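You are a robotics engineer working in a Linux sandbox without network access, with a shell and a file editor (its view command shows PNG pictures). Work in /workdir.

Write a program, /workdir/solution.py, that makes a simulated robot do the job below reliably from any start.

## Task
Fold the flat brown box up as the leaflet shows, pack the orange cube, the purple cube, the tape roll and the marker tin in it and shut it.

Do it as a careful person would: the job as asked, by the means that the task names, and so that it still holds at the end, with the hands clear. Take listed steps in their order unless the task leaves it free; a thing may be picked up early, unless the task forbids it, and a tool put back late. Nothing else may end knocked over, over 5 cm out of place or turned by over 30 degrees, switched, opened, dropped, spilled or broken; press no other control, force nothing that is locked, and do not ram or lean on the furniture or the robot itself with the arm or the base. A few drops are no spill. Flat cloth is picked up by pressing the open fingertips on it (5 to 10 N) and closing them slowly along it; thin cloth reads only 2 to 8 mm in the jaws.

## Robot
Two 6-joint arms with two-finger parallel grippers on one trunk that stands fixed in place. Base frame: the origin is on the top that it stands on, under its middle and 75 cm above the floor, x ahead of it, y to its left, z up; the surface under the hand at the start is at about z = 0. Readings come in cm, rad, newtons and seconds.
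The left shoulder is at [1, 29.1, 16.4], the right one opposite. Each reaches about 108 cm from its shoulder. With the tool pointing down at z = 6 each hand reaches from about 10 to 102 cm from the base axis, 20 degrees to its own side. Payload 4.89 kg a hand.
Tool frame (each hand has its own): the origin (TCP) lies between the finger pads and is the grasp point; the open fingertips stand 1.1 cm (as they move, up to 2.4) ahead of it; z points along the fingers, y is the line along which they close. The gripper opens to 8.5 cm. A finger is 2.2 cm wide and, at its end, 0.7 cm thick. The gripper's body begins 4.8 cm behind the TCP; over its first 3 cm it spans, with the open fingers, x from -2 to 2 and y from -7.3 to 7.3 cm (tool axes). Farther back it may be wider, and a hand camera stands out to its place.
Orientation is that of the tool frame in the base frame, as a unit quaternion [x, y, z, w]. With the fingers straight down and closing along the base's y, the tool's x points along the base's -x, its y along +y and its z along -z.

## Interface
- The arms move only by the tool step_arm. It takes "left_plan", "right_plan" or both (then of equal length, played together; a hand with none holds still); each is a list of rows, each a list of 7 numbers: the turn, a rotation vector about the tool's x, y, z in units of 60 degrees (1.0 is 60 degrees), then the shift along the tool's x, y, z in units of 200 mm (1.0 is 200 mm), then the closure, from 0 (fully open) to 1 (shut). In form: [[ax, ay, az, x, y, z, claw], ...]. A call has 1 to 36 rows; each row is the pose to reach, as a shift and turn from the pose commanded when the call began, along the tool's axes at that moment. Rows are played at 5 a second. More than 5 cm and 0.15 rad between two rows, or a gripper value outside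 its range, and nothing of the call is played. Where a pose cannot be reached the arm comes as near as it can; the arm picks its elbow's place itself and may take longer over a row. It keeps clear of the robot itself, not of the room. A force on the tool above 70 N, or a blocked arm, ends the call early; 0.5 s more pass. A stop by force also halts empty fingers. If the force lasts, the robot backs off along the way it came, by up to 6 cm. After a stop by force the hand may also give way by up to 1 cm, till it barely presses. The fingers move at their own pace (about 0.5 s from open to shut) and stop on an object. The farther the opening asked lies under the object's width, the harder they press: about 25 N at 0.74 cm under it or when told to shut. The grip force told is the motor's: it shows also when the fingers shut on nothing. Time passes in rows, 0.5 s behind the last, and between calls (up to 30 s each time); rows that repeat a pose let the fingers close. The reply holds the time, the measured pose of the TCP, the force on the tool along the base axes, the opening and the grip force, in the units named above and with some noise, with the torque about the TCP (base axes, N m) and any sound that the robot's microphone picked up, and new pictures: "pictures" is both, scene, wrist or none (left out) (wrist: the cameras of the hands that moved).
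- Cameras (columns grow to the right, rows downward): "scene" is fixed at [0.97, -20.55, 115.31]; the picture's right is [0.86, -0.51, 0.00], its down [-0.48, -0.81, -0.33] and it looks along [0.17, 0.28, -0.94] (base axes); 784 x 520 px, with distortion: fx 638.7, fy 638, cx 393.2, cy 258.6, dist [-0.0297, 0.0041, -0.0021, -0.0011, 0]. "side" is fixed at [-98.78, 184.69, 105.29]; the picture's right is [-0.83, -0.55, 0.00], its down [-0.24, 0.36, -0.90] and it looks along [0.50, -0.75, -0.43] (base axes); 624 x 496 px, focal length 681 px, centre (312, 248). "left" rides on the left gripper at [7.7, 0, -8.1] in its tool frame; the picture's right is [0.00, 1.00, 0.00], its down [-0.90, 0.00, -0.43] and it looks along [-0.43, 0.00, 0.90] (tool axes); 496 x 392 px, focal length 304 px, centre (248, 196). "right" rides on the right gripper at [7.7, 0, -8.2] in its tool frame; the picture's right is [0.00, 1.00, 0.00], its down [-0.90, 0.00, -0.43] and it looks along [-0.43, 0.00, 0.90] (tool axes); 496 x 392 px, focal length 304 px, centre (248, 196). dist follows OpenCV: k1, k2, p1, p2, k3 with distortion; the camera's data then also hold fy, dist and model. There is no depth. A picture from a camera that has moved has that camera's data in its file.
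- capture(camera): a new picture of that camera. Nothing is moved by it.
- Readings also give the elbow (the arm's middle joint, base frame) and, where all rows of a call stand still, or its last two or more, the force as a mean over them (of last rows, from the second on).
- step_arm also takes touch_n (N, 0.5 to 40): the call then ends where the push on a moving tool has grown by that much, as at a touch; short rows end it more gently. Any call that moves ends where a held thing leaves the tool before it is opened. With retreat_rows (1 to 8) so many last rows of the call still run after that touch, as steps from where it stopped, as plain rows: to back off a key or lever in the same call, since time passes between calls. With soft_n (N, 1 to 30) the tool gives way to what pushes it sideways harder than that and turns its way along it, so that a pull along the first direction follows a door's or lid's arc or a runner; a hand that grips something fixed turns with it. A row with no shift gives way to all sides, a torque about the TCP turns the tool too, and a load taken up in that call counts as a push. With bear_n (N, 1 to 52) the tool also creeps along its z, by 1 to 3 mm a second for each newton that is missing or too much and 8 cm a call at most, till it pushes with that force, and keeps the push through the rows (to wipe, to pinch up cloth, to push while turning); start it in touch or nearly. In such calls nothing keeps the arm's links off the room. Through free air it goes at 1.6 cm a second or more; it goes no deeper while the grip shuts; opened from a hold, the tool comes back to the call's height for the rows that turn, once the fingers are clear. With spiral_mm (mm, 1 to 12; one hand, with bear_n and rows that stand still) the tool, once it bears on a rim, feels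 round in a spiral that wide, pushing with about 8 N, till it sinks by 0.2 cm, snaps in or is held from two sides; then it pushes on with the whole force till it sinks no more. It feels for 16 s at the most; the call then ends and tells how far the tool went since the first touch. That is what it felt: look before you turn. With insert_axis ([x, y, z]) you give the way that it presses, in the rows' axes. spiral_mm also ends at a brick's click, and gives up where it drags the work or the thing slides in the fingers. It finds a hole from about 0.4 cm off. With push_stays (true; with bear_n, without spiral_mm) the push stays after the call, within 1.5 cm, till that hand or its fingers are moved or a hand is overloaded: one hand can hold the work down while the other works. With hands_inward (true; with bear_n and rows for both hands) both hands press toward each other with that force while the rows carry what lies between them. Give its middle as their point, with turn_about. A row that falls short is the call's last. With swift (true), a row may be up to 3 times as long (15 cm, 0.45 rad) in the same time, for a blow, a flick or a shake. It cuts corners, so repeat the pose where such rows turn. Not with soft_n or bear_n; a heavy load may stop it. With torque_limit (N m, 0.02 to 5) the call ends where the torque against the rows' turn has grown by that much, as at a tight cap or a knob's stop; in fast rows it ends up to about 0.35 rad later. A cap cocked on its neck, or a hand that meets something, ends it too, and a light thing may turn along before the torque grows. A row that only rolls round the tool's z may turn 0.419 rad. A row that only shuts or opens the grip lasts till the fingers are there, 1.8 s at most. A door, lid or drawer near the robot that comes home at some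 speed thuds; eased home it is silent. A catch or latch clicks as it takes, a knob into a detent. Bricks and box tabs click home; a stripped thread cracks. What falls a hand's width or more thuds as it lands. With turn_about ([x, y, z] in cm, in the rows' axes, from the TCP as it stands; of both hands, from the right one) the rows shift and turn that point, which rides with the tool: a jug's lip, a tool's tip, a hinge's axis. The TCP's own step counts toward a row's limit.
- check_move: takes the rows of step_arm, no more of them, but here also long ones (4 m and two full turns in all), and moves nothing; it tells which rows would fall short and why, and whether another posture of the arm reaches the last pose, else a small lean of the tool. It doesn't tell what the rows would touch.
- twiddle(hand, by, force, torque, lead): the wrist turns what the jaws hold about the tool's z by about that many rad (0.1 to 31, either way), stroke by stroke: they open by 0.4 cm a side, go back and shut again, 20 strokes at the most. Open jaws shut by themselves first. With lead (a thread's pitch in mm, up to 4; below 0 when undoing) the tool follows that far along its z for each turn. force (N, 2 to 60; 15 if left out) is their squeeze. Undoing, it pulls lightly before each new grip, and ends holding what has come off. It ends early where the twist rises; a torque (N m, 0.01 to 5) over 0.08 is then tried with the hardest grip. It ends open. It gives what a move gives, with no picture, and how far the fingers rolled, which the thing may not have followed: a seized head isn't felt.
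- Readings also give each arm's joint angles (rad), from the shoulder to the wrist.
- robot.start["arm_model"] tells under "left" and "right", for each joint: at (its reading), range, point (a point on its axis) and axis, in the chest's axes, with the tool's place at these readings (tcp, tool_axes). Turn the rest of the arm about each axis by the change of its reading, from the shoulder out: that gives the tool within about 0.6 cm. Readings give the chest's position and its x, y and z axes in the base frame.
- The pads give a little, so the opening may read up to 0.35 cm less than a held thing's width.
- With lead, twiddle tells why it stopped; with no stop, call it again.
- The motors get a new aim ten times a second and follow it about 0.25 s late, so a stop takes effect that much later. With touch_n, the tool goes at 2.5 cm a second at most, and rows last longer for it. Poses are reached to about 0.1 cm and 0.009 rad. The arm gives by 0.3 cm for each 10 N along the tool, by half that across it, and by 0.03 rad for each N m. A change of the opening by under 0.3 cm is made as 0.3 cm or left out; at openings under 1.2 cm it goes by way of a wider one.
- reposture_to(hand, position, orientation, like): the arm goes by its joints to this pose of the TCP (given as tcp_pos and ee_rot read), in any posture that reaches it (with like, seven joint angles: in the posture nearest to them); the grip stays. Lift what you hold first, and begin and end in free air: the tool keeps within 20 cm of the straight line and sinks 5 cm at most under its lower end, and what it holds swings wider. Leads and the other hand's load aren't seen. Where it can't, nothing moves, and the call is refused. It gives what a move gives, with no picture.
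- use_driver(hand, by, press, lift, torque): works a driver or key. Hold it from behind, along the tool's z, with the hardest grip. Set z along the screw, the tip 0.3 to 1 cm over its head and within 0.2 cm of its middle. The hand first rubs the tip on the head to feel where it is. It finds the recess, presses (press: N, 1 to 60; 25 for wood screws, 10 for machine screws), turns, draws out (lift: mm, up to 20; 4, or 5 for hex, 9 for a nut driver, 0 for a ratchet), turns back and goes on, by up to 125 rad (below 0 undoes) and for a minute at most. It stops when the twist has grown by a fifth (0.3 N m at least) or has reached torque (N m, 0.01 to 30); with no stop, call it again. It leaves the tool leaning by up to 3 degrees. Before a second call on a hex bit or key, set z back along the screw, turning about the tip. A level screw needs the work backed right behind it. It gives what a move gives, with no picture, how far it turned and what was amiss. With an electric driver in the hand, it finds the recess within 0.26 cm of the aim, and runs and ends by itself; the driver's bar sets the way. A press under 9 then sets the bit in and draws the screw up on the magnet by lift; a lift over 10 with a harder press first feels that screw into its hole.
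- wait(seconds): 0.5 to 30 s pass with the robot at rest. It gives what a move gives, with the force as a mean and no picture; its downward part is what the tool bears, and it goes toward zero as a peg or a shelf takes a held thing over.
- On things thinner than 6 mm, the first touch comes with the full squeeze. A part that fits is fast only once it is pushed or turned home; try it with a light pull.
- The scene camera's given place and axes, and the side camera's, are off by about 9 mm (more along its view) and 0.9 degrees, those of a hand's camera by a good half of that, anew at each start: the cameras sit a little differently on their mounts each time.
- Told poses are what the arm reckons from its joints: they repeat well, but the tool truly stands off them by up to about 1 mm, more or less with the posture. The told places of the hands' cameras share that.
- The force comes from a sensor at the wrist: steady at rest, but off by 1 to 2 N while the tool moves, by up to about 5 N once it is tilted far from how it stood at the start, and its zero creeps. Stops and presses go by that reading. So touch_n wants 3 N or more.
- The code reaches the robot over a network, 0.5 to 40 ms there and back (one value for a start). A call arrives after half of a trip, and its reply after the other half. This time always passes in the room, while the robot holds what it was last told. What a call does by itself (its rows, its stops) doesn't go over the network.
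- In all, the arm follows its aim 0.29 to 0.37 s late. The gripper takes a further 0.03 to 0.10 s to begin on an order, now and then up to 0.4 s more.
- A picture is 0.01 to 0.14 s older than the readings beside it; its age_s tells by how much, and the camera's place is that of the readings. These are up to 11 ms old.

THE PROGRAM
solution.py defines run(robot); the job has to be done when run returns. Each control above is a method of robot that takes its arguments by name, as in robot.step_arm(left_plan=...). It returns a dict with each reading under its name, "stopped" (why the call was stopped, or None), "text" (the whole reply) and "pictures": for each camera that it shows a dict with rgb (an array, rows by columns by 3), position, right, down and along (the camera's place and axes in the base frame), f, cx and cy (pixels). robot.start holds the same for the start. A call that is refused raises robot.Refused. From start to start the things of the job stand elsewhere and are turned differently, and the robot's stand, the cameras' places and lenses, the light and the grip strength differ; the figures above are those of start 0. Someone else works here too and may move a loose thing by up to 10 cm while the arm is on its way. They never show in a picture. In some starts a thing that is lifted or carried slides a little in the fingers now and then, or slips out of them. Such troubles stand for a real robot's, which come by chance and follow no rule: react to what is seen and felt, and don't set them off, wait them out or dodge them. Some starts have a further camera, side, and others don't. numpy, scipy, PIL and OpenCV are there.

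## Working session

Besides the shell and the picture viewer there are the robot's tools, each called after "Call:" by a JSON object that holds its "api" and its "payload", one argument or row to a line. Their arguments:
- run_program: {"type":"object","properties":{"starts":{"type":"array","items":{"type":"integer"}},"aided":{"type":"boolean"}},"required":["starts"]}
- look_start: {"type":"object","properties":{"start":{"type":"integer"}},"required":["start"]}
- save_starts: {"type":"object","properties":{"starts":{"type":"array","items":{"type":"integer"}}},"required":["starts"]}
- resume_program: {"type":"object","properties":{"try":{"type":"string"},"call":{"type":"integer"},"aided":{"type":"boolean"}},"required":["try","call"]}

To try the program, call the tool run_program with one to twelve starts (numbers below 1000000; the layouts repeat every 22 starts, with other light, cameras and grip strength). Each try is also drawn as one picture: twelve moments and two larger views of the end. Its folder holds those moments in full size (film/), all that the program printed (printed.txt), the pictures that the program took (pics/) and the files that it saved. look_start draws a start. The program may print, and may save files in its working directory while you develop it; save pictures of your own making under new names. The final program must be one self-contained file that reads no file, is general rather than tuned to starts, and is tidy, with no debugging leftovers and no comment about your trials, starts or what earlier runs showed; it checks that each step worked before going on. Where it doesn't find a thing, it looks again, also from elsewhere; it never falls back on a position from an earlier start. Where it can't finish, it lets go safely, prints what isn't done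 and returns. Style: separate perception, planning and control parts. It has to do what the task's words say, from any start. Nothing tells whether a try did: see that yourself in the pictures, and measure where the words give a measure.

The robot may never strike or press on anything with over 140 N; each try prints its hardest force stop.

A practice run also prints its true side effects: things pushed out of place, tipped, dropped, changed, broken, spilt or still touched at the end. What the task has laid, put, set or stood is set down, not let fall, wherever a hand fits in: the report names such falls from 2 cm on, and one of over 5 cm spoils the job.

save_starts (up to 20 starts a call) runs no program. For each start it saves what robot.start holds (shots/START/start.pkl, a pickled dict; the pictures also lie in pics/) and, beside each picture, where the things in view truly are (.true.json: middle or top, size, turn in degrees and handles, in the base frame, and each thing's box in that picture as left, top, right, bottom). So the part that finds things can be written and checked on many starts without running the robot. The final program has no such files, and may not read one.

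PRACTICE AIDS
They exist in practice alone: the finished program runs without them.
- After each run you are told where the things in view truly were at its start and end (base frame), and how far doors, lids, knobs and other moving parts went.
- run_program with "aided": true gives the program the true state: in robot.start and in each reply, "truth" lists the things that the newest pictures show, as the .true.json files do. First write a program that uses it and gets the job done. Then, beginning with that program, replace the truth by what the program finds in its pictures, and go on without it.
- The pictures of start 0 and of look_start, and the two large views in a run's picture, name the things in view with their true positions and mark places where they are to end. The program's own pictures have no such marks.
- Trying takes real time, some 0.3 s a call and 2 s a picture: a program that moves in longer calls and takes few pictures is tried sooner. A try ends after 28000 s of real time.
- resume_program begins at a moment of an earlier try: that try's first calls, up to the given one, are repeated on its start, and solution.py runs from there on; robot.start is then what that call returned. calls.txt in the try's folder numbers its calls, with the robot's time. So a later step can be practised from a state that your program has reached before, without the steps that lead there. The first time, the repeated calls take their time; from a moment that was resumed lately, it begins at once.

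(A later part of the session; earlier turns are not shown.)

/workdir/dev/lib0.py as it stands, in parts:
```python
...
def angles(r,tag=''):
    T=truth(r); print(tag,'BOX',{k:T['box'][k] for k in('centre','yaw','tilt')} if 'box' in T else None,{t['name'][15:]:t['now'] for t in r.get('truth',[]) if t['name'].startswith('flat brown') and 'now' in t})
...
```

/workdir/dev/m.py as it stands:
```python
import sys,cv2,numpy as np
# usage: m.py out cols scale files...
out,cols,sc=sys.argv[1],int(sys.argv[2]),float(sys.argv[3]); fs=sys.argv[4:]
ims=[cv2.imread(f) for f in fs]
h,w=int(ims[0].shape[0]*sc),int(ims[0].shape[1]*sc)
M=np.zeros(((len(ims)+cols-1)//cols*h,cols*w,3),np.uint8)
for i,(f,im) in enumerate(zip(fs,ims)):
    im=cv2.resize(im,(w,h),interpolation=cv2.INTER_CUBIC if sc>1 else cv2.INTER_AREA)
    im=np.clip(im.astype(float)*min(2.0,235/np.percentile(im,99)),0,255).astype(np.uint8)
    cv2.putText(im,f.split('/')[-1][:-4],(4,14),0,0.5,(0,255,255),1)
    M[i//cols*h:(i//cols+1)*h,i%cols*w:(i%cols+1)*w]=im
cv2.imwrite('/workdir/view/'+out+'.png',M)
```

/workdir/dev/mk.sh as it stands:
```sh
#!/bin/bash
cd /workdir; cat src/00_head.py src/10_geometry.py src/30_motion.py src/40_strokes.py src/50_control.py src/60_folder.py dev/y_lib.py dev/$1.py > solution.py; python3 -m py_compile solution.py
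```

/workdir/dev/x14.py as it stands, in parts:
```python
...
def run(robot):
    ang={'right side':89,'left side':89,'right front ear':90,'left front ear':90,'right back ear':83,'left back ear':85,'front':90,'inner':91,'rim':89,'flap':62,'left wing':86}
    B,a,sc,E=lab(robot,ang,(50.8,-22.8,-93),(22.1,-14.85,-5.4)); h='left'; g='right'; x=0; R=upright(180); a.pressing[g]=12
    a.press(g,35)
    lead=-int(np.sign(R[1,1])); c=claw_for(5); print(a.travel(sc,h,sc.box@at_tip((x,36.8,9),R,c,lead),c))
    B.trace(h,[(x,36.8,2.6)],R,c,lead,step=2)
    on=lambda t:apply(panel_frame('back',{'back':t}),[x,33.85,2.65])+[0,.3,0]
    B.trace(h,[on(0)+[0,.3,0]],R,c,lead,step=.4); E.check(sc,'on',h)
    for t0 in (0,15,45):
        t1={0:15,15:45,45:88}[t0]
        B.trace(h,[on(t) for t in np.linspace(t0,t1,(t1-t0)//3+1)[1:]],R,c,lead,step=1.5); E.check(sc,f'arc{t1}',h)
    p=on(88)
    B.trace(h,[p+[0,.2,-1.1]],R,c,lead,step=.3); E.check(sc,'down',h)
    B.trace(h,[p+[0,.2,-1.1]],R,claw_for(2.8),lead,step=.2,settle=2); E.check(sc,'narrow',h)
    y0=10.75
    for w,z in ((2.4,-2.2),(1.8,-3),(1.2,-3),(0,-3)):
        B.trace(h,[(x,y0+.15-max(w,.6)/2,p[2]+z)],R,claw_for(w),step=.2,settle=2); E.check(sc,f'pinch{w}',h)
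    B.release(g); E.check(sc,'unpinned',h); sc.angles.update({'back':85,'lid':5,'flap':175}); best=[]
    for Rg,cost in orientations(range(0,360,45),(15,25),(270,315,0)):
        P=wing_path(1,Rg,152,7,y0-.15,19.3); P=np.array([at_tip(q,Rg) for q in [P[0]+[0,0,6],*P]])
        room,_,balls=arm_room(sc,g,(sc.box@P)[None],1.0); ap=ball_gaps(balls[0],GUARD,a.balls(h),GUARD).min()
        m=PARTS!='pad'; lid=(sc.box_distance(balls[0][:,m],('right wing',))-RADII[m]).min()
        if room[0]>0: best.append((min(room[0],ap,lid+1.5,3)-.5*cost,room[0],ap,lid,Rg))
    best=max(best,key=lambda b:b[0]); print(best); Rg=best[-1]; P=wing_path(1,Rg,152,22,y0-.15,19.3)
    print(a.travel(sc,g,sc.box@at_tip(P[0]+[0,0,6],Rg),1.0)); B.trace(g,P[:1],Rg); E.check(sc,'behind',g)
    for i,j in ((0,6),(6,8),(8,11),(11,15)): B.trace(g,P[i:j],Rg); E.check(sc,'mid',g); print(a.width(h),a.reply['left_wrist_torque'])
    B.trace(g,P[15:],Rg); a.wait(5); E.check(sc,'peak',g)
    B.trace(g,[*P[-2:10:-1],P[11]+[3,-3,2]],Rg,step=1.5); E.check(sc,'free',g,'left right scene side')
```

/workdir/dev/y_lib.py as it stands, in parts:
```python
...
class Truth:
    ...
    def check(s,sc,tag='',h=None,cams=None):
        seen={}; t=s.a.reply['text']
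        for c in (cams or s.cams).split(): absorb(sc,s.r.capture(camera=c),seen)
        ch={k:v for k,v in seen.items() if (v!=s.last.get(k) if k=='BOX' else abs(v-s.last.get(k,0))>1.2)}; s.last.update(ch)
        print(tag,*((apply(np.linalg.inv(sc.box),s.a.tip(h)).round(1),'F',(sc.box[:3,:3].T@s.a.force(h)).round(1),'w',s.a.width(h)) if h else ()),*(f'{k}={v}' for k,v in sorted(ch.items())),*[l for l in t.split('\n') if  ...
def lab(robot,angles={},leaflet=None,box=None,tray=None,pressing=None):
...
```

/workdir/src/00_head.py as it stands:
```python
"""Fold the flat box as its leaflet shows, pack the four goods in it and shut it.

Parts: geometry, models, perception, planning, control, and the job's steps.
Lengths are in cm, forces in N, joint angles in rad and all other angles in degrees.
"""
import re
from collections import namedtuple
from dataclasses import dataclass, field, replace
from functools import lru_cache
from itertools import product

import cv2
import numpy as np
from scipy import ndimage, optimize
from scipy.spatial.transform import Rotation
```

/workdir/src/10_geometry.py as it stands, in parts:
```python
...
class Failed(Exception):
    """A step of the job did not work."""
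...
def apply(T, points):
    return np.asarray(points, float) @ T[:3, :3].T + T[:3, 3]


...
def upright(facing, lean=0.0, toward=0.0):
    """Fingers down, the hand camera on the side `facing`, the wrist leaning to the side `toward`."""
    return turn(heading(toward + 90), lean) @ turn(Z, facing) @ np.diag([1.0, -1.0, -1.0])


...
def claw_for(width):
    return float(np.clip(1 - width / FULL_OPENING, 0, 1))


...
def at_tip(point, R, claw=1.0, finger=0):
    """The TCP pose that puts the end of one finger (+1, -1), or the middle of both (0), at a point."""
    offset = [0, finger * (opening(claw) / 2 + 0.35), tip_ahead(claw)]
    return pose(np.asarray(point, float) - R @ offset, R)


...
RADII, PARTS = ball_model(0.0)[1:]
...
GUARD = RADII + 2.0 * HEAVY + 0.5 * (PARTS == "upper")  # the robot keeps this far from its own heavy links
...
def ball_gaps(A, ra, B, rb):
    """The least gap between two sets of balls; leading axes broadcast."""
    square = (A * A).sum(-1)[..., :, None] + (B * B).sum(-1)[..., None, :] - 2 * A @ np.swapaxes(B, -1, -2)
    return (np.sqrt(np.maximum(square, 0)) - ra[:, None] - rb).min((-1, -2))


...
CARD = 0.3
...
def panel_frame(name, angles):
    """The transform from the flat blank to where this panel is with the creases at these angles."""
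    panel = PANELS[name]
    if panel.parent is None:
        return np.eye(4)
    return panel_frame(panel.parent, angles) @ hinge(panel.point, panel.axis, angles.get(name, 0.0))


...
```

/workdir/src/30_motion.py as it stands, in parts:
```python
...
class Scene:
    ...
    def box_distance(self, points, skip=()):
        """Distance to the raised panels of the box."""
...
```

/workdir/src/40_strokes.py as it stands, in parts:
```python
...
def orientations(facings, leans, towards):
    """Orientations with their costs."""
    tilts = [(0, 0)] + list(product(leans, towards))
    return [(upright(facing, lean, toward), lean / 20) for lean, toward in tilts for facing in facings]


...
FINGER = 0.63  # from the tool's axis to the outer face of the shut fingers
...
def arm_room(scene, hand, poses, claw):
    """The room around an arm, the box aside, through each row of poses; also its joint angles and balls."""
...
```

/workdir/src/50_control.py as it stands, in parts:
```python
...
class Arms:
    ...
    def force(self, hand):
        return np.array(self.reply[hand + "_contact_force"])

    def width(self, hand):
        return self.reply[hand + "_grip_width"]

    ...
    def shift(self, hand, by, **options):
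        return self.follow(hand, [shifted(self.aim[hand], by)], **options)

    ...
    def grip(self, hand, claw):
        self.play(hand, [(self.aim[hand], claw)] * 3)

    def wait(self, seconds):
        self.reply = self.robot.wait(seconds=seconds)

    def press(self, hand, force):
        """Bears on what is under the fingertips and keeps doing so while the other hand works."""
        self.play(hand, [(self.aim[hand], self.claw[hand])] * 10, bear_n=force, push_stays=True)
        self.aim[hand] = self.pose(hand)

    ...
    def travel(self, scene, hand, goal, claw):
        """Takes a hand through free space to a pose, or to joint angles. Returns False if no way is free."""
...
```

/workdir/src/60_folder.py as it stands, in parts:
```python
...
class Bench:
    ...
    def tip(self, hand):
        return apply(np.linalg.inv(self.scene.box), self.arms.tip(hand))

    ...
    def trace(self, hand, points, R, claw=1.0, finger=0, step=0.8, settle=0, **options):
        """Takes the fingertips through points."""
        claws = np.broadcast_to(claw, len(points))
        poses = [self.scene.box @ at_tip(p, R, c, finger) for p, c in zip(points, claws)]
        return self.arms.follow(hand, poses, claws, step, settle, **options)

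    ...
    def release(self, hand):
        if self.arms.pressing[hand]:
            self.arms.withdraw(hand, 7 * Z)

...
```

```bash
cd /workdir; ls runs/055_start11/pics/*.png | head -8; f=($(ls runs/055_start11/pics/*.png | head -6)); python3 dev/m.py b 3 1.0 ${f[0]} ${f[2]} ${f[4]} ${f[1]} ${f[3]} ${f[5]}
```

```text
runs/055_start11/pics/432_left.png
runs/055_start11/pics/433_right.png
runs/055_start11/pics/435_left.png
runs/055_start11/pics/436_right.png
runs/055_start11/pics/438_left.png
runs/055_start11/pics/439_right.png
runs/055_start11/pics/441_left.png
runs/055_start11/pics/442_right.png
```

View /workdir/view/b.png

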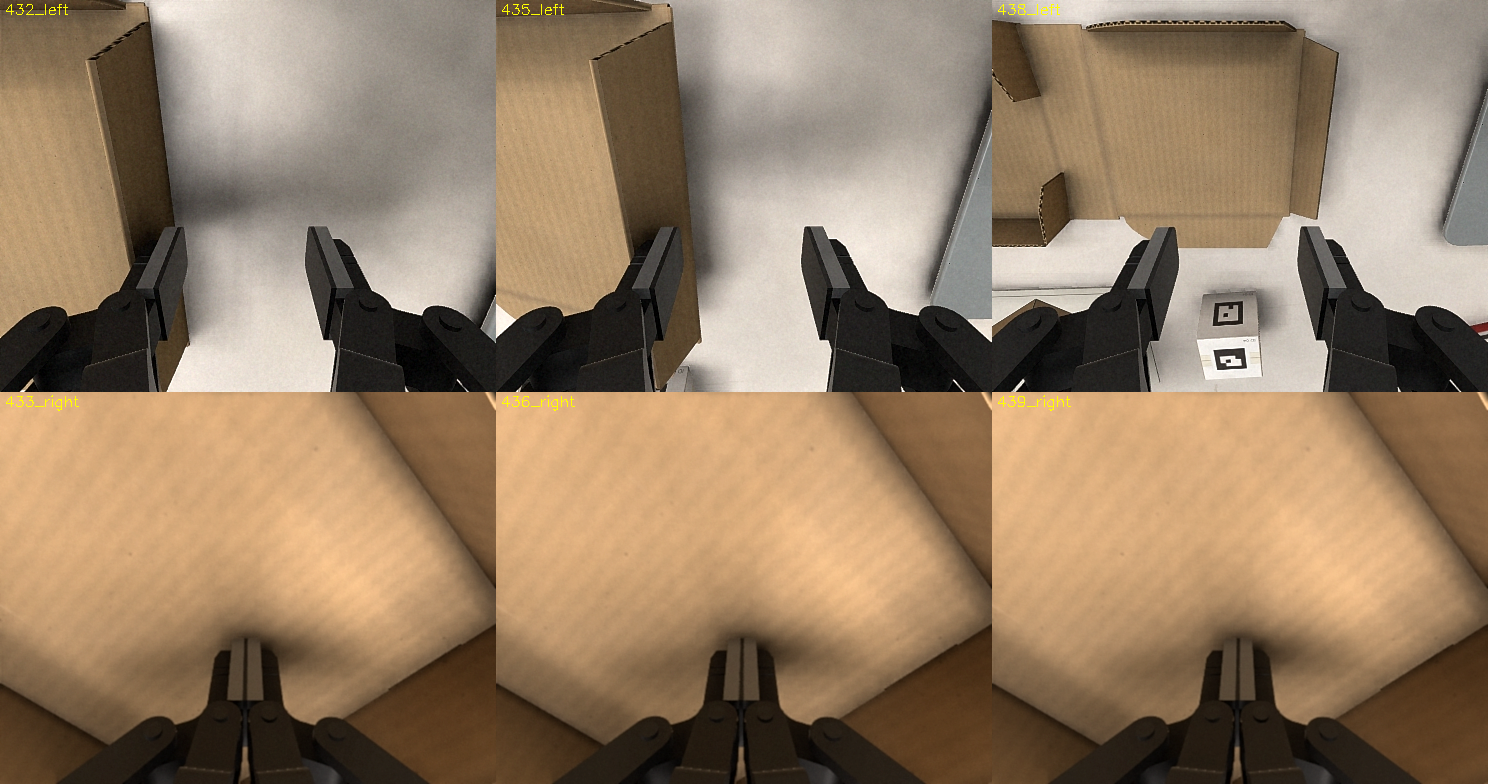

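```bash
cd /workdir; python3 - <<'E'
s=open('dev/x14.py').read()
s=s.replace("[x,33.85,2.65])+[0,.3,0]","[x,33.85-np.interp(t,[0,20,88],[0,.75,1.0]),2.65])+[0,.3,0]")
s=s.replace("on(0)+[0,.3,0]","on(0)+[0,.4,0]")
s=s.replace("E.check(sc,f'arc{t1}',h)","E.check(sc,f'arc{t1}',h)\n        if sc.angles['back']+sc.angles['lid']<t1-15: return")
s=s.replace("p+[0,.2,-1.1]","p+[0,.1,-.4]").replace("((2.4,-2.2),(1.8,-3),(1.2,-3),(0,-3))","((2.4,-1.3),(1.8,-2),(1.2,-2),(0,-2))")
s=s.replace("    B.release(g); E.check","    if a.width(h)<.3: return\n    B.release(g); E.check")
open('dev/x14.py','w').write(s)
E
dev/mk.sh x14
```

```text
(no output)
```

Call:
{"api": "resume_program", "payload": {
  "try": "051_start11",
  "call": 366,
  "aided": true
}}

```text
start 11: the program ran to its end; ended at 546 s after 12 calls; force stops 0; side effects: parcel is still touched; picture: runs/056_start11/film.png
truly, at the start (base frame, cm): flat brown box middle [9.6, -22.1, 0.2], turned 10.0 degrees; orange cube middle [13.2, -61.8, 2.1], turned -40.0 degrees; flat brown box inside top [9.6, -22.0, 0.3], turned 10.0 degrees; purple cube middle [19.5, -68.7, 2.1], turned -52.0 degrees; tape roll middle [5.4, -68.9, 1.4], turned -47.0 degrees; marker tin middle [11.8, -75.8, 1.9], turned -47.0 degrees; flat box leaflet middle [49.2, -23.0, 13.3], turned -90.0 degrees; small white box middle [48.1, 10.1, 3.4], turned -90.0 degrees; mailer box lid middle [74.0, -39.7, 7.5], turned to -0.0 degrees (shut 0.0, open 125.0); violet test lamp middle [43.6, -83.6, 4.2], turned 142.0 degrees; flat brown box right back ear middle [19.1, -7.8, 0.2], turned to 0.0 degrees (shut 90.0, open 0.0); large mailer box middle [77.2, -39.8, 4.1], turned -91.0 degrees; flat brown box right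 side middle [21.3, -20.0, 0.2], turned to 0.0 degrees (shut 90.0, open 0.0); test lamp switch middle [41.7, -86.1, 3.0], turned to 7.0 degrees (shut -7.0, open 7.0); flat brown box right lid wing middle [15.9, 4.1, 0.2], turned to 0.0 degrees (shut 90.0, open 0.0); flat brown box right front ear middle [23.5, -32.3, 0.2], turned to -0.0 degrees (shut 90.0, open 0.0)
truly, at the end (base frame, cm): flat brown box middle [22.1, -14.9, 0.2], turned -5.0 degrees; orange cube middle [13.2, -61.8, 2.1], turned -40.0 degrees; flat brown box inside top [22.1, -14.7, 0.3], turned -5.0 degrees; purple cube middle [19.5, -68.7, 2.1], turned -52.0 degrees; tape roll middle [5.4, -68.9, 1.4], turned -47.0 degrees; marker tin middle [11.8, -75.8, 1.9], turned -47.0 degrees; flat brown box inner wall middle [21.3, -24.1, 2.7], turned to 91.3 degrees (shut 90.0, open 0.0); flat brown box front wall middle [21.2, -24.8, 2.7], turned to 89.4 degrees (shut 90.0, open 0.0); flat brown box wall top middle [21.2, -24.5, 5.2], turned to 87.9 degrees (shut 90.0, open 0.0); flat brown box left side middle [12.8, -14.0, 2.7], turned to 89.8 degrees (shut 90.0, open 0.0); flat brown box right side middle [31.5, -15.8, 2.7], turned to 89.1 degrees (shut 90.0, open 0.0); flat brown box left back ear middle [16.4, -4.5, 2.7], turned to 84.6 degrees (shut 90.0, open 0.0); flat brown box right back ear middle [29.7, -5.6, 2.7], turned to 82.5 degrees (shut 90.0, open 0.0); flat brown box back wall middle [23.3, -2.5, 0.2], turned to 0.1 degrees (shut 90.0, open 0.0); flat brown box lid flap middle [25.3, 19.6, 2.0], turned to 61.7 degrees (shut 90.0, open 0.0); flat brown box lid middle [24.4, 9.3, 0.2], turned to -0.1 degrees (shut 90.0, open 0.0)
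truly, parts that move: mailer box lid turns from 0 (shut) to 125 (open) degrees: -0 at the start, -0 to -0 on the way, -0 at the end; flat brown box right back ear turns from 90 (shut) to 0 (open) degrees: 0 at the start, 0 to 82.5 on the way, 82.5 at the end; flat brown box right side turns from 90 (shut) to 0 (open) degrees: 0 at the start, 0 to 89.1 on the way, 89.1 at the end; test lamp switch turns from -7 (shut) to 7 (open) degrees: 7 at the start, 7 to 7 on the way, 7 at the end; flat brown box right lid wing turns from 90 (shut) to 0 (open) degrees: 0 at the start, 0 to 0 on the way, 0 at the end; flat brown box right front ear turns from 90 (shut) to 0 (open) degrees: -0 at the start, -0 to -0 on the way, -0 at the end; flat brown box inner wall turns from 90 (shut) to 0 (open) degrees: 91.2 at the start, 91.2 to 91.3 on the way, 91.3 at the end; flat brown box front wall turns from 90 (shut) to 0 (open) degrees: 89.4 at the start, 89.4 to 89.4 on the way, 89.4 at the end
True
on [ 0.  37.5  2.7] F [-1.   3.1  1. ] w 4.99 BOX=(22.1, -14.9, 0.2, -5.0, 0) flap=94.0
arc15 [-0.1 35.1  8.7] F [-0.2  1.7  0. ] w 5.05 BOX=(22.1, -14.9, 0.1, -5.0, 0) flap=99.8 lid=9.2
arc45 [-0.1 27.7 18.3] F [0.2 0.3 0. ] w 5.05 BOX=(22.1, -14.9, 0.2, -5.0, 0) flap=61.7 lid=-0.1
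```

```bash
cd /workdir; cat > dev/x15.py <<'E'
def run(robot):
    ang={'right side':89,'left side':89,'right front ear':90,'left front ear':90,'right back ear':83,'left back ear':85,'front':90,'inner':91,'rim':89,'flap':62,'left wing':86}
    B,a,sc,E=lab(robot,ang,(50.8,-22.8,-93),(22.1,-14.85,-5.4)); h='left'; g='right'; x=0; a.pressing[g]=12
    a.press(g,35); E.cams='left side'
    for facing,z,ahead,sink in ((180,2.0,.63,[-.55,.35,.7]),(270,2.5,1.1,[.05,.4,.8]),(270,1.7,1.1,[0,.3,.6])):
        R=upright(facing); print('variant',facing,z,a.travel(sc,h,sc.box@at_tip((x,38.5,10),R),1.0))
        B.trace(h,[(x,38.5,z)],R,step=2)
        on=lambda t:apply(panel_frame('back',{'back':t}),[x,33.85-np.interp(t,[0,28,88],sink),z])+[0,ahead,0]
        B.trace(h,[on(0)],R,step=.4,settle=2); E.check(sc,'on',h); t0=0
        for t1 in (9,18,24,30,39,51,69,87):
            B.trace(h,[on(t) for t in range(t0+3,t1+1,3)],R,step=1.5,settle=2); E.check(sc,f'arc{t1}',h); t0=t1
            if sc.angles.get('lid',0)+sc.angles.get('back',0)<t1-15: break
        else: return
        B.trace(h,[(x,39,B.tip(h)[2]+3)],R,step=2); E.check(sc,'off',h)
        if sc.angles['back']>5: return
E
dev/mk.sh x15
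```

```text
(no output)
```

Call:
{"api": "resume_program", "payload": {
  "try": "051_start11",
  "call": 366,
  "aided": true
}}

```text
start 11: the program crashed; ended at 550 s after 19 calls; force stops 1, the hardest at 70 N; side effects: parcel is still touched; picture: runs/057_start11/film.png
truly, at the start (base frame, cm): flat brown box middle [9.6, -22.1, 0.2], turned 10.0 degrees; orange cube middle [13.2, -61.8, 2.1], turned -40.0 degrees; flat brown box inside top [9.6, -22.0, 0.3], turned 10.0 degrees; purple cube middle [19.5, -68.7, 2.1], turned -52.0 degrees; tape roll middle [5.4, -68.9, 1.4], turned -47.0 degrees; marker tin middle [11.8, -75.8, 1.9], turned -47.0 degrees; flat box leaflet middle [49.2, -23.0, 13.3], turned -90.0 degrees; small white box middle [48.1, 10.1, 3.4], turned -90.0 degrees; mailer box lid middle [74.0, -39.7, 7.5], turned to -0.0 degrees (shut 0.0, open 125.0); violet test lamp middle [43.6, -83.6, 4.2], turned 142.0 degrees; flat brown box right back ear middle [19.1, -7.8, 0.2], turned to 0.0 degrees (shut 90.0, open 0.0); large mailer box middle [77.2, -39.8, 4.1], turned -91.0 degrees; flat brown box right side middle [21.3, -20.0, 0.2], turned to 0.0 degrees (shut 90.0, open 0.0); test lamp switch middle [41.7, -86.1, 3.0], turned to 7.0 degrees (shut -7.0, open 7.0); flat brown box right lid wing middle [15.9, 4.1, 0.2], turned to 0.0 degrees (shut 90.0, open 0.0); flat brown box right front ear middle [23.5, -32.3, 0.2], turned to -0.0 degrees (shut 90.0, open 0.0)
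truly, at the end (base frame, cm): flat brown box middle [22.2, -14.9, 0.2], turned -5.0 degrees; orange cube middle [13.2, -61.8, 2.1], turned -40.0 degrees; flat brown box inside top [22.2, -14.7, 0.3], turned -5.0 degrees; purple cube middle [19.5, -68.7, 2.1], turned -52.0 degrees; tape roll middle [5.4, -68.9, 1.4], turned -47.0 degrees; marker tin middle [11.8, -75.8, 1.9], turned -47.0 degrees; flat brown box inner wall middle [21.3, -24.1, 2.7], turned to 91.2 degrees (shut 90.0, open 0.0); flat brown box front wall middle [21.2, -24.8, 2.7], turned to 89.4 degrees (shut 90.0, open 0.0); flat brown box wall top middle [21.3, -24.5, 5.2], turned to 87.9 degrees (shut 90.0, open 0.0); flat brown box left side middle [12.8, -14.0, 2.7], turned to 89.8 degrees (shut 90.0, open 0.0); flat brown box right side middle [31.6, -15.8, 2.7], turned to 89.1 degrees (shut 90.0, open 0.0); flat brown box left back ear middle [16.5, -4.5, 2.7], turned to 84.6 degrees (shut 90.0, open 0.0); flat brown box right back ear middle [29.7, -5.6, 2.7], turned to 82.5 degrees (shut 90.0, open 0.0); flat brown box back wall middle [23.3, -2.5, 0.2], turned to -0.0 degrees (shut 90.0, open 0.0); flat brown box lid flap middle [25.3, 19.5, 3.0], turned to 61.7 degrees (shut 90.0, open 0.0); flat brown box lid middle [24.4, 9.3, 0.6], turned to 3.0 degrees (shut 90.0, open 0.0)
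truly, parts that move: mailer box lid turns from 0 (shut) to 125 (open) degrees: -0 at the start, -0 to -0 on the way, -0 at the end; flat brown box right back ear turns from 90 (shut) to 0 (open) degrees: 0 at the start, 0 to 82.5 on the way, 82.5 at the end; flat brown box right side turns from 90 (shut) to 0 (open) degrees: 0 at the start, 0 to 89.1 on the way, 89.1 at the end; test lamp switch turns from -7 (shut) to 7 (open) degrees: 7 at the start, 7 to 7 on the way, 7 at the end; flat brown box right lid wing turns from 90 (shut) to 0 (open) degrees: 0 at the start, 0 to 0 on the way, 0 at the end; flat brown box right front ear turns from 90 (shut) to 0 (open) degrees: -0 at the start, -0 to -0 on the way, -0 at the end; flat brown box inner wall turns from 90 (shut) to 0 (open) degrees: 91.2 at the start, 91.2 to 91.2 on the way, 91.2 at the end; flat brown box front wall turns from 90 (shut) to 0 (open) degrees: 89.4 at the start, 89.4 to 89.4 on the way, 89.4 at the end
variant 180 2.0 True
on [ 0.1 35.1  2.1] F [-0.5  1.6  0.4] w 0.0 BOX=(22.1, -14.9, 0.2, -5.0, 0) flap=90.4
arc9 [ 0.1 34.3  5.8] F [-0.7  2.3  0.2] w 0.0 BOX=(22.1, -14.9, 0.1, -5.0, 0) lid=5.6
arc18 [ 0.1 32.8  9.4] F [0.1 2.1 0.4] w 0.0 lid=10.3
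arc24 [ 0.1 31.5 11.6] F [-0.2  2.6  0.8] w 0.0 lid=13.9
arc30 [-0.1 30.1 13.6] F [0.6 2.3 0.4] w 0.0 BOX=(22.2, -14.9, 0.1, -5.0, 0) lid=18.1
Traceback (most recent call last):
  File "solution.py", line 938, in run
    B.trace(h,[on(t) for t in range(t0+3,t1+1,3)],R,step=1.5,settle=2); E.check(sc,f'arc{t1}',h); t0=t1
    ~~~~~~~^^^^^^^^^^^^^^^^^^^^^^^^^^^^^^^^^^^^^^^^^^^^^^^^^^^^^^^^^^^
  File "solution.py", line 779, in trace
    return self.arms.follow(hand, poses, claws, step, settle, **options)
           ~~~~~~~~~~~~~~~~^^^^^^^^^^^^^^^^^^^^^^^^^^^^^^^^^^^^^^^^^^^^^
  File "solution.py", line 707, in follow
    return self.play(hand, rows[1:] + rows[-1:] * settle, **options)
           ~~~~~~~~~^^^^^^^^^^^^^^^^^^^^^^^^^^^^^^^^^^^^^^^^^^^^^^^^
  File "solution.py", line 690, in play
    raise Failed(f"the {hand} hand's move ended early ({stopped})")
<run_path>.Failed: the left hand's move ended early (stopped in row 4 (right hand): the force on the tool passed its limit at 70 N (the readings are from after the stop); the commanded pose is now the measured one)
```

```bash
cd /workdir; cat > dev/x14.py <<'E'
def wing_path(s,R,peak,count,y0,z):
    normal=np.array([s*np.sin(np.radians(peak)),np.cos(np.radians(peak)),0]); r=3.3
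    half=1.1*abs(normal@R[:,0])+FINGER*abs(normal@R[:,1])+CARD/2
    w=np.radians(np.linspace(-50,peak-np.degrees(np.arcsin(half/r)),count))
    return np.column_stack([s*(8.85+r*np.cos(w)),y0-r*np.sin(w),np.full(count,z)])
def run(robot):
    ang={'right side':89,'left side':89,'right front ear':90,'left front ear':90,'right back ear':83,'left back ear':85,'front':90,'inner':91,'rim':89,'flap':62,'left wing':86}
    B,a,sc,E=lab(robot,ang,(50.8,-22.8,-93),(22.1,-14.85,-5.4)); h='left'; g='right'; x=0; R=upright(180); a.pressing[g]=12
    a.press(g,25); E.cams='left side'; print('pin',B.tip(g))
    lead=-int(np.sign(R[1,1])); c=claw_for(2.8); print(a.travel(sc,h,sc.box@at_tip((x,36.8,9),R,c,lead),c))
    B.trace(h,[(x,36.8,2.0)],R,c,lead,step=2)
    on=lambda t:apply(panel_frame('lid',{'lid':t}),[x,33.85-np.interp(t,[0,28,90],[-.5,.35,.6]),2.0])+[0,.3,0]
    B.trace(h,[on(0)],R,c,lead,step=.4); E.check(sc,'on',h); t0=0
    for t1 in (15,30,45,66,90):
        B.trace(h,[on(t) for t in range(t0+3,t1+1,3)],R,c,lead,step=1.5); E.check(sc,f'arc{t1}',h); t0=t1; print(a.force(g))
        if sc.angles.get('back',0)+sc.angles.get('lid',0)<t1-20: return
    p=on(90); y0=15.15
    B.trace(h,[p+[0,-.2,-1]],R,c,lead,step=.3); E.check(sc,'down',h)
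    for w,z in ((2.4,16.8),(1.6,16),(1.1,16),(0,16)):
        B.trace(h,[(x,y0+(w>1.5)*.3-max(w,.6)/2,z)],R,claw_for(w),step=.25,settle=2); E.check(sc,f'pinch{w}',h)
    if a.width(h)<.3: return
    up=lambda t:(x,9.75+5.1*np.cos(np.radians(t)),16+5.1*np.sin(np.radians(t)))
    B.trace(h,[up(t) for t in range(10,86,5)],R,step=.6); E.check(sc,'back up',h); y0=10.35
    B.release(g); E.check(sc,'unpinned',h); sc.angles.update({'back':85,'lid':5,'flap':175}); best=[]
    for Rg,cost in orientations(range(0,360,45),(15,25),(270,315,0)):
        P=wing_path(1,Rg,152,7,y0,19.3); P=np.array([at_tip(q,Rg) for q in [P[0]+[0,0,6],*P]])
        room,_,balls=arm_room(sc,g,(sc.box@P)[None],1.0); ap=ball_gaps(balls[0],GUARD,a.balls(h),GUARD).min()
        m=PARTS!='pad'; lid=(sc.box_distance(balls[0][:,m],('right wing',))-RADII[m]).min()
        if room[0]>0: best.append((min(room[0],ap,lid+1.5,3)-.5*cost,room[0],ap,lid,Rg))
    best=max(best,key=lambda b:b[0]); print(best); Rg=best[-1]; P=wing_path(1,Rg,152,22,y0,19.3); E.cams='left right'
    print(a.travel(sc,g,sc.box@at_tip(P[0]+[0,0,6],Rg),1.0)); B.trace(g,P[:1],Rg); E.check(sc,'behind',g)
    for i,j in ((0,6),(6,8),(8,11),(11,15)): B.trace(g,P[i:j],Rg); E.check(sc,'mid',g); print(a.width(h),a.reply['left_wrist_torque'])
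    B.trace(g,P[15:],Rg); a.wait(5); E.check(sc,'peak',g)
    B.trace(g,[*P[-2:10:-1],P[11]+[3,-3,2]],Rg,step=1.5); E.check(sc,'free',g,'left right scene side')
E
dev/mk.sh x14
```

```text
(no output)
```

Call:
{"api": "resume_program", "payload": {
  "try": "051_start11",
  "call": 366,
  "aided": true
}}

```text
start 11: the program ran to its end; ended at 601 s after 69 calls; force stops 0; side effects: parcel lid is still touched; parcel flap is still touched; picture: runs/058_start11/film.png
truly, at the start (base frame, cm): flat brown box middle [9.6, -22.1, 0.2], turned 10.0 degrees; orange cube middle [13.2, -61.8, 2.1], turned -40.0 degrees; flat brown box inside top [9.6, -22.0, 0.3], turned 10.0 degrees; purple cube middle [19.5, -68.7, 2.1], turned -52.0 degrees; tape roll middle [5.4, -68.9, 1.4], turned -47.0 degrees; marker tin middle [11.8, -75.8, 1.9], turned -47.0 degrees; flat box leaflet middle [49.2, -23.0, 13.3], turned -90.0 degrees; small white box middle [48.1, 10.1, 3.4], turned -90.0 degrees; mailer box lid middle [74.0, -39.7, 7.5], turned to -0.0 degrees (shut 0.0, open 125.0); violet test lamp middle [43.6, -83.6, 4.2], turned 142.0 degrees; flat brown box right back ear middle [19.1, -7.8, 0.2], turned to 0.0 degrees (shut 90.0, open 0.0); large mailer box middle [77.2, -39.8, 4.1], turned -91.0 degrees; flat brown box right side middle [21.3, -20.0, 0.2], turned to 0.0 degrees (shut 90.0, open 0.0); test lamp switch middle [41.7, -86.1, 3.0], turned to 7.0 degrees (shut -7.0, open 7.0); flat brown box right lid wing middle [15.9, 4.1, 0.2], turned to 0.0 degrees (shut 90.0, open 0.0); flat brown box right front ear middle [23.5, -32.3, 0.2], turned to -0.0 degrees (shut 90.0, open 0.0)
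truly, at the end (base frame, cm): flat brown box middle [18.2, -18.2, 2.0], turned -6.0 degrees; orange cube middle [13.2, -61.8, 2.1], turned -40.0 degrees; flat brown box inside top [18.2, -18.1, 2.2], turned -6.0 degrees; purple cube middle [19.5, -68.7, 2.1], turned -52.0 degrees; tape roll middle [5.4, -68.9, 1.4], turned -47.0 degrees; marker tin middle [11.8, -75.8, 1.9], turned -47.0 degrees; flat brown box lid flap middle [23.2, -4.9, 21.3], turned to 172.0 degrees (shut 90.0, open 0.0); flat brown box lid middle [21.8, -4.5, 14.1], turned to 56.6 degrees (shut 90.0, open 0.0); flat brown box left lid wing middle [12.8, -5.6, 16.1], turned to 86.0 degrees (shut 90.0, open 0.0); flat brown box right lid wing middle [32.0, -6.7, 12.4], turned to 38.1 degrees (shut 90.0, open 0.0); flat brown box back wall middle [19.6, -6.3, 3.5], turned to 33.0 degrees (shut 90.0, open 0.0); flat brown box left back ear middle [13.1, -7.9, 5.8], turned to 84.9 degrees (shut 90.0, open 0.0); flat brown box right back ear middle [26.1, -9.1, 3.3], turned to 84.0 degrees (shut 90.0, open 0.0); flat brown box right side middle [27.9, -19.2, 2.7], turned to 89.1 degrees (shut 90.0, open 0.0); flat box leaflet middle [50.8, -22.8, 13.3], turned -93.0 degrees; flat brown box left side middle [9.4, -17.4, 6.2], turned to 89.7 degrees (shut 90.0, open 0.0)
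truly, parts that move: mailer box lid turns from 0 (shut) to 125 (open) degrees: -0 at the start, -0 to -0 on the way, -0 at the end; flat brown box right back ear turns from 90 (shut) to 0 (open) degrees: 0 at the start, 0 to 84.9 on the way, 84 at the end; flat brown box right side turns from 90 (shut) to 0 (open) degrees: 0 at the start, 0 to 89.1 on the way, 89.1 at the end; test lamp switch turns from -7 (shut) to 7 (open) degrees: 7 at the start, 7 to 7 on the way, 7 at the end; flat brown box right lid wing turns from 90 (shut) to 0 (open) degrees: 0 at the start, 0 to 70.7 on the way, 38.1 at the end; flat brown box right front ear turns from 90 (shut) to 0 (open) degrees: -0 at the start, -0 to -0 on the way, -0 at the end; flat brown box inner wall turns from 90 (shut) to 0 (open) degrees: 91.2 at the start, 91.2 to 91.3 on the way, 91.3 at the end; flat brown box front wall turns from 90 (shut) to 0 (open) degrees: 89.4 at the start, 89.4 to 89.4 on the way, 89.4 at the end
pin [-0.03 -3.02  0.3 ]
True
on [ 0.  36.5  2. ] F [-0.6  3.5  1. ] w 2.76 BOX=(22.1, -14.9, 0.2, -5.0, 0) flap=91.9
arc15 [-0.  34.9  6.9] F [0.3 2.5 0.3] w 2.76 BOX=(22.1, -14.9, 0.1, -5.0, 0) flap=98.2 lid=7.8
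[-4.7 -3.7 24.9]
arc30 [-0.  32.2 11. ] F [0.2 2.7 0.8] w 2.88 flap=99.6 lid=14.7
[-4.6 -3.3 24.5]
arc45 [ 0.  28.8 14.6] F [-0.8  3.3  1.8] w 2.91 lid=28.9
[-4.4 -3.2 24.7]
arc66 [-0.  22.9 17.7] F [1.1 2.3 2.2] w 2.94 flap=94.4 lid=57.3
[-4.4 -3.2 24.6]
arc90 [-0.  15.2 18.6] F [0.1 1.  5. ] w 3.04 BOX=(22.1, -14.9, 0.2, -5.0, 0) lid=85.7
[-3.9 -3.  24.7]
down [-0.  14.9 17.7] F [-0.4  0.3  8.3] w 3.13 flap=121.4
pinch2.4 [ 0.  14.2 17.2] F [-0.7  0.7  8.1] w 2.67 flap=144.8 lid=89.3
pinch1.6 [-0.  14.6 16.1] F [-0.1 -0.1  2.8] w 1.67 flap=154.3
pinch1.1 [-0.  14.6 16.1] F [0.5 0.1 1.6] w 1.21 flap=163.0
pinch0 [-0.1 14.8 16. ] F [-2.3  0.3  1.5] w 0.71 BOX=(22.2, -14.9, 0.2, -5.0, 0) flap=172.0
back up [ 0.  10.2 21. ] F [-0.8  1.6 -6.2] w 0.59 back=63.0 lid=33.2
unpinned [-0.2 11.3 21.2] F [ 0.1  0.3 -0.6] w 0.59 BOX=(22.3, -16.0, 0.8, -5.0, 4) lid=54.8
(np.float64(1.7078285037881922), np.float64(7.940725185154067), np.float64(3.277805024812694), np.float64(0.8328285037881922), array([[ 0.95, -0.05, -0.3 ],
       [ 0.05, -0.95,  0.3 ],
       [-0.3 , -0.3 , -0.91]]))
True
behind [12.5 15.5 19.5] F [2.1 3.6 3.8] w 0.0 BOX=(20.3, -18.2, 1.2, -6.0, 5) Rwing=4.2 back=33.3
mid [12.6 15.2 19.4] F [-2.1 10.2  0.9] w 0.0 BOX=(15.5, -16.7, 1.3, -26.0, 5) Rwing=12.9
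1.36 [-0.3, 0.04, -0.98]
mid [13.  11.6 19.3] F [ 4.1  5.9 -0.3] w 0.0 BOX=(13.6, -15.6, 1.4, -34.0, 6) Rwing=70.7
1.8 [-0.16, 0.19, -0.67]
mid [ 9.3  4.2 19.4] F [1.  1.5 0.3] w 0.0 BOX=(18.1, -18.3, 2.0, -6.0, 11) Rwing=38.1 lid=56.4
0.59 [-0.08, -0.02, -0.03]
mid [ 9.9  7.2 19.3] F [1.6 1.  0.6] w 0.0 rim=87.8
0.59 [-0.09, -0.01, -0.03]
peak [ 6.6  7.8 19.4] F [1.3 0.3 0.3] w 0.0 BOX=(18.1, -18.2, 2.0, -6.0, 11)
free [14.1  4.9 21.3] F [0.4 0.9 0.5] w 0.0 BOX=(18.2, -18.2, 2.0, -6.0, 11)
```

```bash
cd /workdir; sed -n 1,200p runs/058_start11/calls.txt | awk '$1>=390 && $1<=416' | tr '\n' ';'; cat > dev/x16.py <<'E'
def wing_path(s,R,peak,count,y0,z):
    normal=np.array([s*np.sin(np.radians(peak)),np.cos(np.radians(peak)),0]); r=3.3
    half=1.1*abs(normal@R[:,0])+FINGER*abs(normal@R[:,1])+CARD/2
    w=np.radians(np.linspace(-50,peak-np.degrees(np.arcsin(half/r)),count))
    return np.column_stack([s*(8.85+r*np.cos(w)),y0-r*np.sin(w),np.full(count,z)])
def do_wing(B,a,sc,E,s,h,g,peak=155):
    t=B.tip(h); y0=t[1]+.15; z=t[2]-2.0; best=[]; E.cams='left right'; box=sc.box.copy(); n='right wing' if s>0 else 'left wing'
    def chk(tag):
        E.check(sc,tag,g); sc.box=box; print('    w',a.width(h),a.reply[h+'_wrist_torque'],a.force(h))
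    for Rg,cost in orientations(range(0,360,45),(15,25),(270,270+45*s,270+90*s)):
        P=wing_path(s,Rg,peak,7,y0,z); P=np.array([at_tip(q,Rg) for q in [P[0]+[0,0,6],*P]])
        room,_,balls=arm_room(sc,g,(sc.box@P)[None],1.0); ap=ball_gaps(balls[0],GUARD,a.balls(h),GUARD).min()
        m=PARTS!='pad'; lid=(sc.box_distance(balls[0][:,m],(n,))-RADII[m]).min()
        if room[0]>0: best.append((min(room[0],ap,lid+1.5,3)-.5*cost,room[0],ap,lid,Rg))
    best=max(best,key=lambda b:b[0]); print(best[:4],best[4][:,2]); Rg=best[-1]; P=wing_path(s,Rg,peak,22,y0,z)
    if not a.travel(sc,g,sc.box@at_tip(P[0]+[0,0,6],Rg),1.0): raise Failed('no way')
    B.trace(g,P[:1],Rg); chk('behind')
    for i,j in ((0,6),(6,8),(8,11),(11,15)): B.trace(g,P[i:j],Rg); chk('mid')
    B.trace(g,P[15:],Rg); a.wait(5); chk('peak')
    B.trace(g,[*P[-2:10:-1],P[11]+[3*s,-3,2]],Rg,step=1.5); chk('free')
def run(robot):
    ang={'right side':89,'left side':89,'right front ear':90,'left front ear':90,'right back ear':83,'left back ear':85,'front':90,'inner':91,'rim':89,'flap':172,'left wing':86,'lid':89}
    B,a,sc,E=lab(robot,ang,(50.8,-22.8,-93),(22.15,-14.87,-5.4)); h='left'; g='right'; x=0; R=upright(180); a.pressing[g]=25; a.claw[h]=1.0
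    E.cams='left right side'
    up=lambda t:(x,9.75+5.1*np.cos(np.radians(t)),16+5.1*np.sin(np.radians(t)))
    B.trace(h,[up(t) for t in range(10,81,5)],R,step=.6); a.wait(3); E.check(sc,'back up',h)
    for t in range(60,10,-6):
        B.trace(h,[up(t)],R,step=.6,settle=2); E.check(sc,f'down{t}',h,'left')
        if a.force(h)[2]>.6: break
    B.release(g); E.check(sc,'unpinned',h)
    do_wing(B,a,sc,E,1,h,g); do_wing(B,a,sc,E,-1,h,g)
    a.grip(h,claw_for(3)); E.check(sc,'open',h); a.shift(h,[0,0,5],step=.6); a.wait(2); E.check(sc,'free',h)
E
dev/mk.sh x16
```

```text
(no output)
```

```bash
cd /workdir; cat -A runs/058_start11/calls.txt | sed -n 385,425p | tr '\n' ' '; echo; tail -3 runs/058_start11/calls.txt; wc -l runs/058_start11/calls.txt
```

```text
385 550.7 s step_arm$ 386 550.7 s capture$ 387 550.8 s capture$ 388 552.8 s step_arm$ 389 552.8 s capture$ 390 552.8 s capture$ 391 554.7 s step_arm$ 392 554.7 s capture$ 393 554.7 s capture$ 394 556.1 s step_arm$ 395 556.9 s step_arm$ 396 557.0 s capture$ 397 557.0 s capture$ 398 559.0 s step_arm$ 399 559.1 s capture$ 400 559.1 s capture$ 401 560.5 s step_arm$ 402 560.5 s capture$ 403 560.6 s capture$ 404 564.6 s step_arm$ 405 564.6 s capture$ 406 564.7 s capture$ 407 566.1 s step_arm$ 408 566.1 s capture$ 409 566.2 s capture$ 410 572.2 s step_arm$ 411 578.1 s step_arm$ 412 580.3 s step_arm$ 413 580.3 s capture$ 414 580.4 s capture$ 415 582.8 s step_arm$ 416 582.8 s capture$ 417 582.8 s capture$ 418 585.1 s step_arm$ 419 585.1 s capture$ 420 585.1 s capture$ 421 587.0 s step_arm$ 422 587.0 s capture$ 423 587.0 s capture$ 424 589.8 s step_arm$ 425 589.9 s capture$ 
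433 601.0 s capture
434 601.0 s capture
435 601.1 s capture
435 runs/058_start11/calls.txt
```

Call:
{"api": "resume_program", "payload": {
  "try": "058_start11",
  "call": 403,
  "aided": true
}}

```text
start 11: the program ran to its end; ended at 645 s after 68 calls; force stops 0; side effects: none; picture: runs/059_start11/film.png
truly, at the start (base frame, cm): flat brown box middle [9.6, -22.1, 0.2], turned 10.0 degrees; orange cube middle [13.2, -61.8, 2.1], turned -40.0 degrees; flat brown box inside top [9.6, -22.0, 0.3], turned 10.0 degrees; purple cube middle [19.5, -68.7, 2.1], turned -52.0 degrees; tape roll middle [5.4, -68.9, 1.4], turned -47.0 degrees; marker tin middle [11.8, -75.8, 1.9], turned -47.0 degrees; flat box leaflet middle [49.2, -23.0, 13.3], turned -90.0 degrees; small white box middle [48.1, 10.1, 3.4], turned -90.0 degrees; mailer box lid middle [74.0, -39.7, 7.5], turned to -0.0 degrees (shut 0.0, open 125.0); violet test lamp middle [43.6, -83.6, 4.2], turned 142.0 degrees; flat brown box right back ear middle [19.1, -7.8, 0.2], turned to 0.0 degrees (shut 90.0, open 0.0); large mailer box middle [77.2, -39.8, 4.1], turned -91.0 degrees; flat brown box right side middle [21.3, -20.0, 0.2], turned to 0.0 degrees (shut 90.0, open 0.0); test lamp switch middle [41.7, -86.1, 3.0], turned to 7.0 degrees (shut -7.0, open 7.0); flat brown box right lid wing middle [15.9, 4.1, 0.2], turned to 0.0 degrees (shut 90.0, open 0.0); flat brown box right front ear middle [23.5, -32.3, 0.2], turned to -0.0 degrees (shut 90.0, open 0.0)
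truly, at the end (base frame, cm): flat brown box middle [22.2, -14.9, 0.2], turned -5.0 degrees; flat brown box inside top [22.2, -14.7, 0.3], turned -5.0 degrees; purple cube middle [19.5, -68.7, 2.1], turned -52.0 degrees; tape roll middle [5.4, -68.9, 1.4], turned -47.0 degrees; flat brown box lid flap middle [24.7, 10.9, 15.7], turned to 99.4 degrees (shut 90.0, open 0.0); flat brown box left lid wing middle [15.1, 5.9, 9.3], turned to 86.0 degrees (shut 90.0, open 0.0); flat brown box left side middle [12.8, -14.0, 2.7], turned to 89.7 degrees (shut 90.0, open 0.0); flat brown box left back ear middle [16.5, -4.5, 2.7], turned to 84.9 degrees (shut 90.0, open 0.0); flat brown box lid middle [24.2, 6.3, 7.7], turned to 40.5 degrees (shut 90.0, open 0.0); flat brown box right lid wing middle [35.1, 5.4, 7.9], turned to 1.2 degrees (shut 90.0, open 0.0); flat brown box right back ear middle [29.8, -5.7, 2.7], turned to 82.8 degrees (shut 90.0, open 0.0); flat brown box left front ear middle [14.8, -23.8, 2.7], turned to 89.6 degrees (shut 90.0, open 0.0); flat brown box back wall middle [23.4, -2.6, 0.5], turned to 6.8 degrees (shut 90.0, open 0.0); flat brown box wall top middle [21.3, -24.5, 5.2], turned to 87.9 degrees (shut 90.0, open 0.0); flat brown box inner wall middle [21.3, -24.1, 2.7], turned to 91.3 degrees (shut 90.0, open 0.0); flat brown box right side middle [31.6, -15.8, 2.7], turned to 89.0 degrees (shut 90.0, open 0.0)
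truly, parts that move: mailer box lid turns from 0 (shut) to 125 (open) degrees: -0 at the start, -0 to -0 on the way, -0 at the end; flat brown box right back ear turns from 90 (shut) to 0 (open) degrees: 0 at the start, 0 to 82.8 on the way, 82.8 at the end; flat brown box right side turns from 90 (shut) to 0 (open) degrees: 0 at the start, 0 to 89.1 on the way, 89 at the end; test lamp switch turns from -7 (shut) to 7 (open) degrees: 7 at the start, 7 to 7 on the way, 7 at the end; flat brown box right lid wing turns from 90 (shut) to 0 (open) degrees: 0 at the start, 0 to 1.2 on the way, 1.2 at the end; flat brown box right front ear turns from 90 (shut) to 0 (open) degrees: -0 at the start, -0 to 89.6 on the way, 89.6 at the end; flat brown box inner wall turns from 90 (shut) to 0 (open) degrees: 91.2 at the start, 91.2 to 91.3 on the way, 91.3 at the end; flat brown box front wall turns from 90 (shut) to 0 (open) degrees: 89.4 at the start, 89.4 to 89.4 on the way, 89.4 at the end
back up [-0.  10.7 21.1] F [ 0.5 -0.2  0.5] w 0.0 BOX=(22.2, -14.9, 0.2, -5.0, 0) back=6.8 flap=99.4
down60 [ 0.  12.3 20.4] F [ 0.  -0.1  0.7] w 0.0 lid=40.6
unpinned [ 0.  12.3 20.4] F [0.2 0.2 0.7] w 0.0
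(np.float64(2.163339298449263), np.float64(7.5739052124522495), np.float64(2.788339298449263), np.float64(10.314812394493568)) [-0.3   0.3  -0.91]
behind [11.  14.9 18.4] F [0.6 1.5 0.9] w 0.0
    w 0.0 [-0.04, 0.02, -0.02] [0.3 0.1 0.7]
mid [12.1 12.7 18.4] F [1.2 1.9 0.3] w 0.0
    w 0.0 [-0.05, 0.02, -0.02] [0.3 0.1 0.7]
mid [12.1 11.7 18.4] F [0.7 0.8 0.2] w 0.0
    w 0.0 [-0.01, 0.01, -0.01] [ 0.2 -0.1  1. ]
mid [11.5 10.4 18.4] F [1.  1.3 0.1] w 0.0
    w 0.0 [-0.03, 0.05, -0.02] [0.5 0.  0.5]
mid [ 9.8  9.2 18.4] F [1.2 1.6 0.5] w 0.0
    w 0.0 [-0.06, 0.0, -0.02] [0.1 0.1 0.7]
peak [ 6.5 10.1 18.5] F [2.2 0.6 0.3] w 0.0
    w 0.0 [-0.02, 0.0, -0.02] [ 0.1 -0.1  0.9]
free [14.1  6.9 20.4] F [ 0.7  1.2 -0.1] w 0.0
    w 0.0 [-0.04, 0.0, -0.02] [0.  0.1 0.7]
(np.float64(-0.23813546549262732), np.float64(2.033853868316165), np.float64(0.3868645345073727), np.float64(10.839173772695156)) [ 0.3   0.3  -0.91]
behind [-10.9  14.9  18.4] F [ 0.2 -0.3 -0.4] w 0.0
    w 0.0 [0.0, -0.01, -0.02] [ 0.  -0.3  0.8]
mid [-12.2  12.7  18.4] F [ 1.2  1.1 -0.5] w 0.0
    w 0.0 [0.01, 0.01, -0.03] [ 0.1 -0.3  1. ]
mid [-12.1  11.7  18.4] F [ 0.4  0.8 -0.4] w 0.0
    w 0.0 [-0.06, -0.02, -0.02] [-0.1  0.2  0.6]
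mid [-11.5  10.3  18.4] F [ 0.4  1.  -0.1] w 0.0
    w 0.0 [0.0, 0.0, -0.03] [ 0.1 -0.2  0.4]
mid [-9.8  9.3 18.3] F [-0.2  0.4 -0.2] w 0.0
    w 0.0 [-0.03, -0.03, -0.02] [-0.1 -0.1  0.9]
peak [-6.5 10.1 18.4] F [ 0.2 -0.1 -0.4] w 0.0
    w 0.0 [0.01, 0.0, -0.02] [ 0.  -0.3  0.7]
free [-14.1   7.   20.4] F [ 1.   0.5 -0.7] w 0.0
    w 0.0 [0.02, 0.0, -0.02] [ 0.1 -0.4  0.7]
open [ 0.  12.3 20.5] F [ 0.3 -0.4  0.8] w 3.01
free [-0.  12.3 25.5] F [-0.5  0.1  0.1] w 3.01
```

```bash
cd /workdir; sed -n 400,412p runs/059_start11/calls.txt | tr '\n' ';'; echo; ls runs/059_start11/film; python3 dev/m.py b 3 1.0 $(ls runs/058_start11/pics/*left.png | sed -n '11,13p')
```

```text
400 559.1 s capture;401 560.5 s step_arm;402 560.5 s capture;403 560.6 s capture;404 564.5 s step_arm;405 565.3 s step_arm;406 568.8 s wait;407 568.8 s capture;408 568.9 s capture;409 568.9 s capture;410 570.5 s step_arm;411 570.5 s capture;412 572.0 s step_arm;
00_532s.png
01_532s.png
02_561s.png
03_561s.png
04_561s.png
05_590s.png
06_590s.png
07_622s.png
08_622s.png
09_622s.png
10_645s.png
11_645s.png
```

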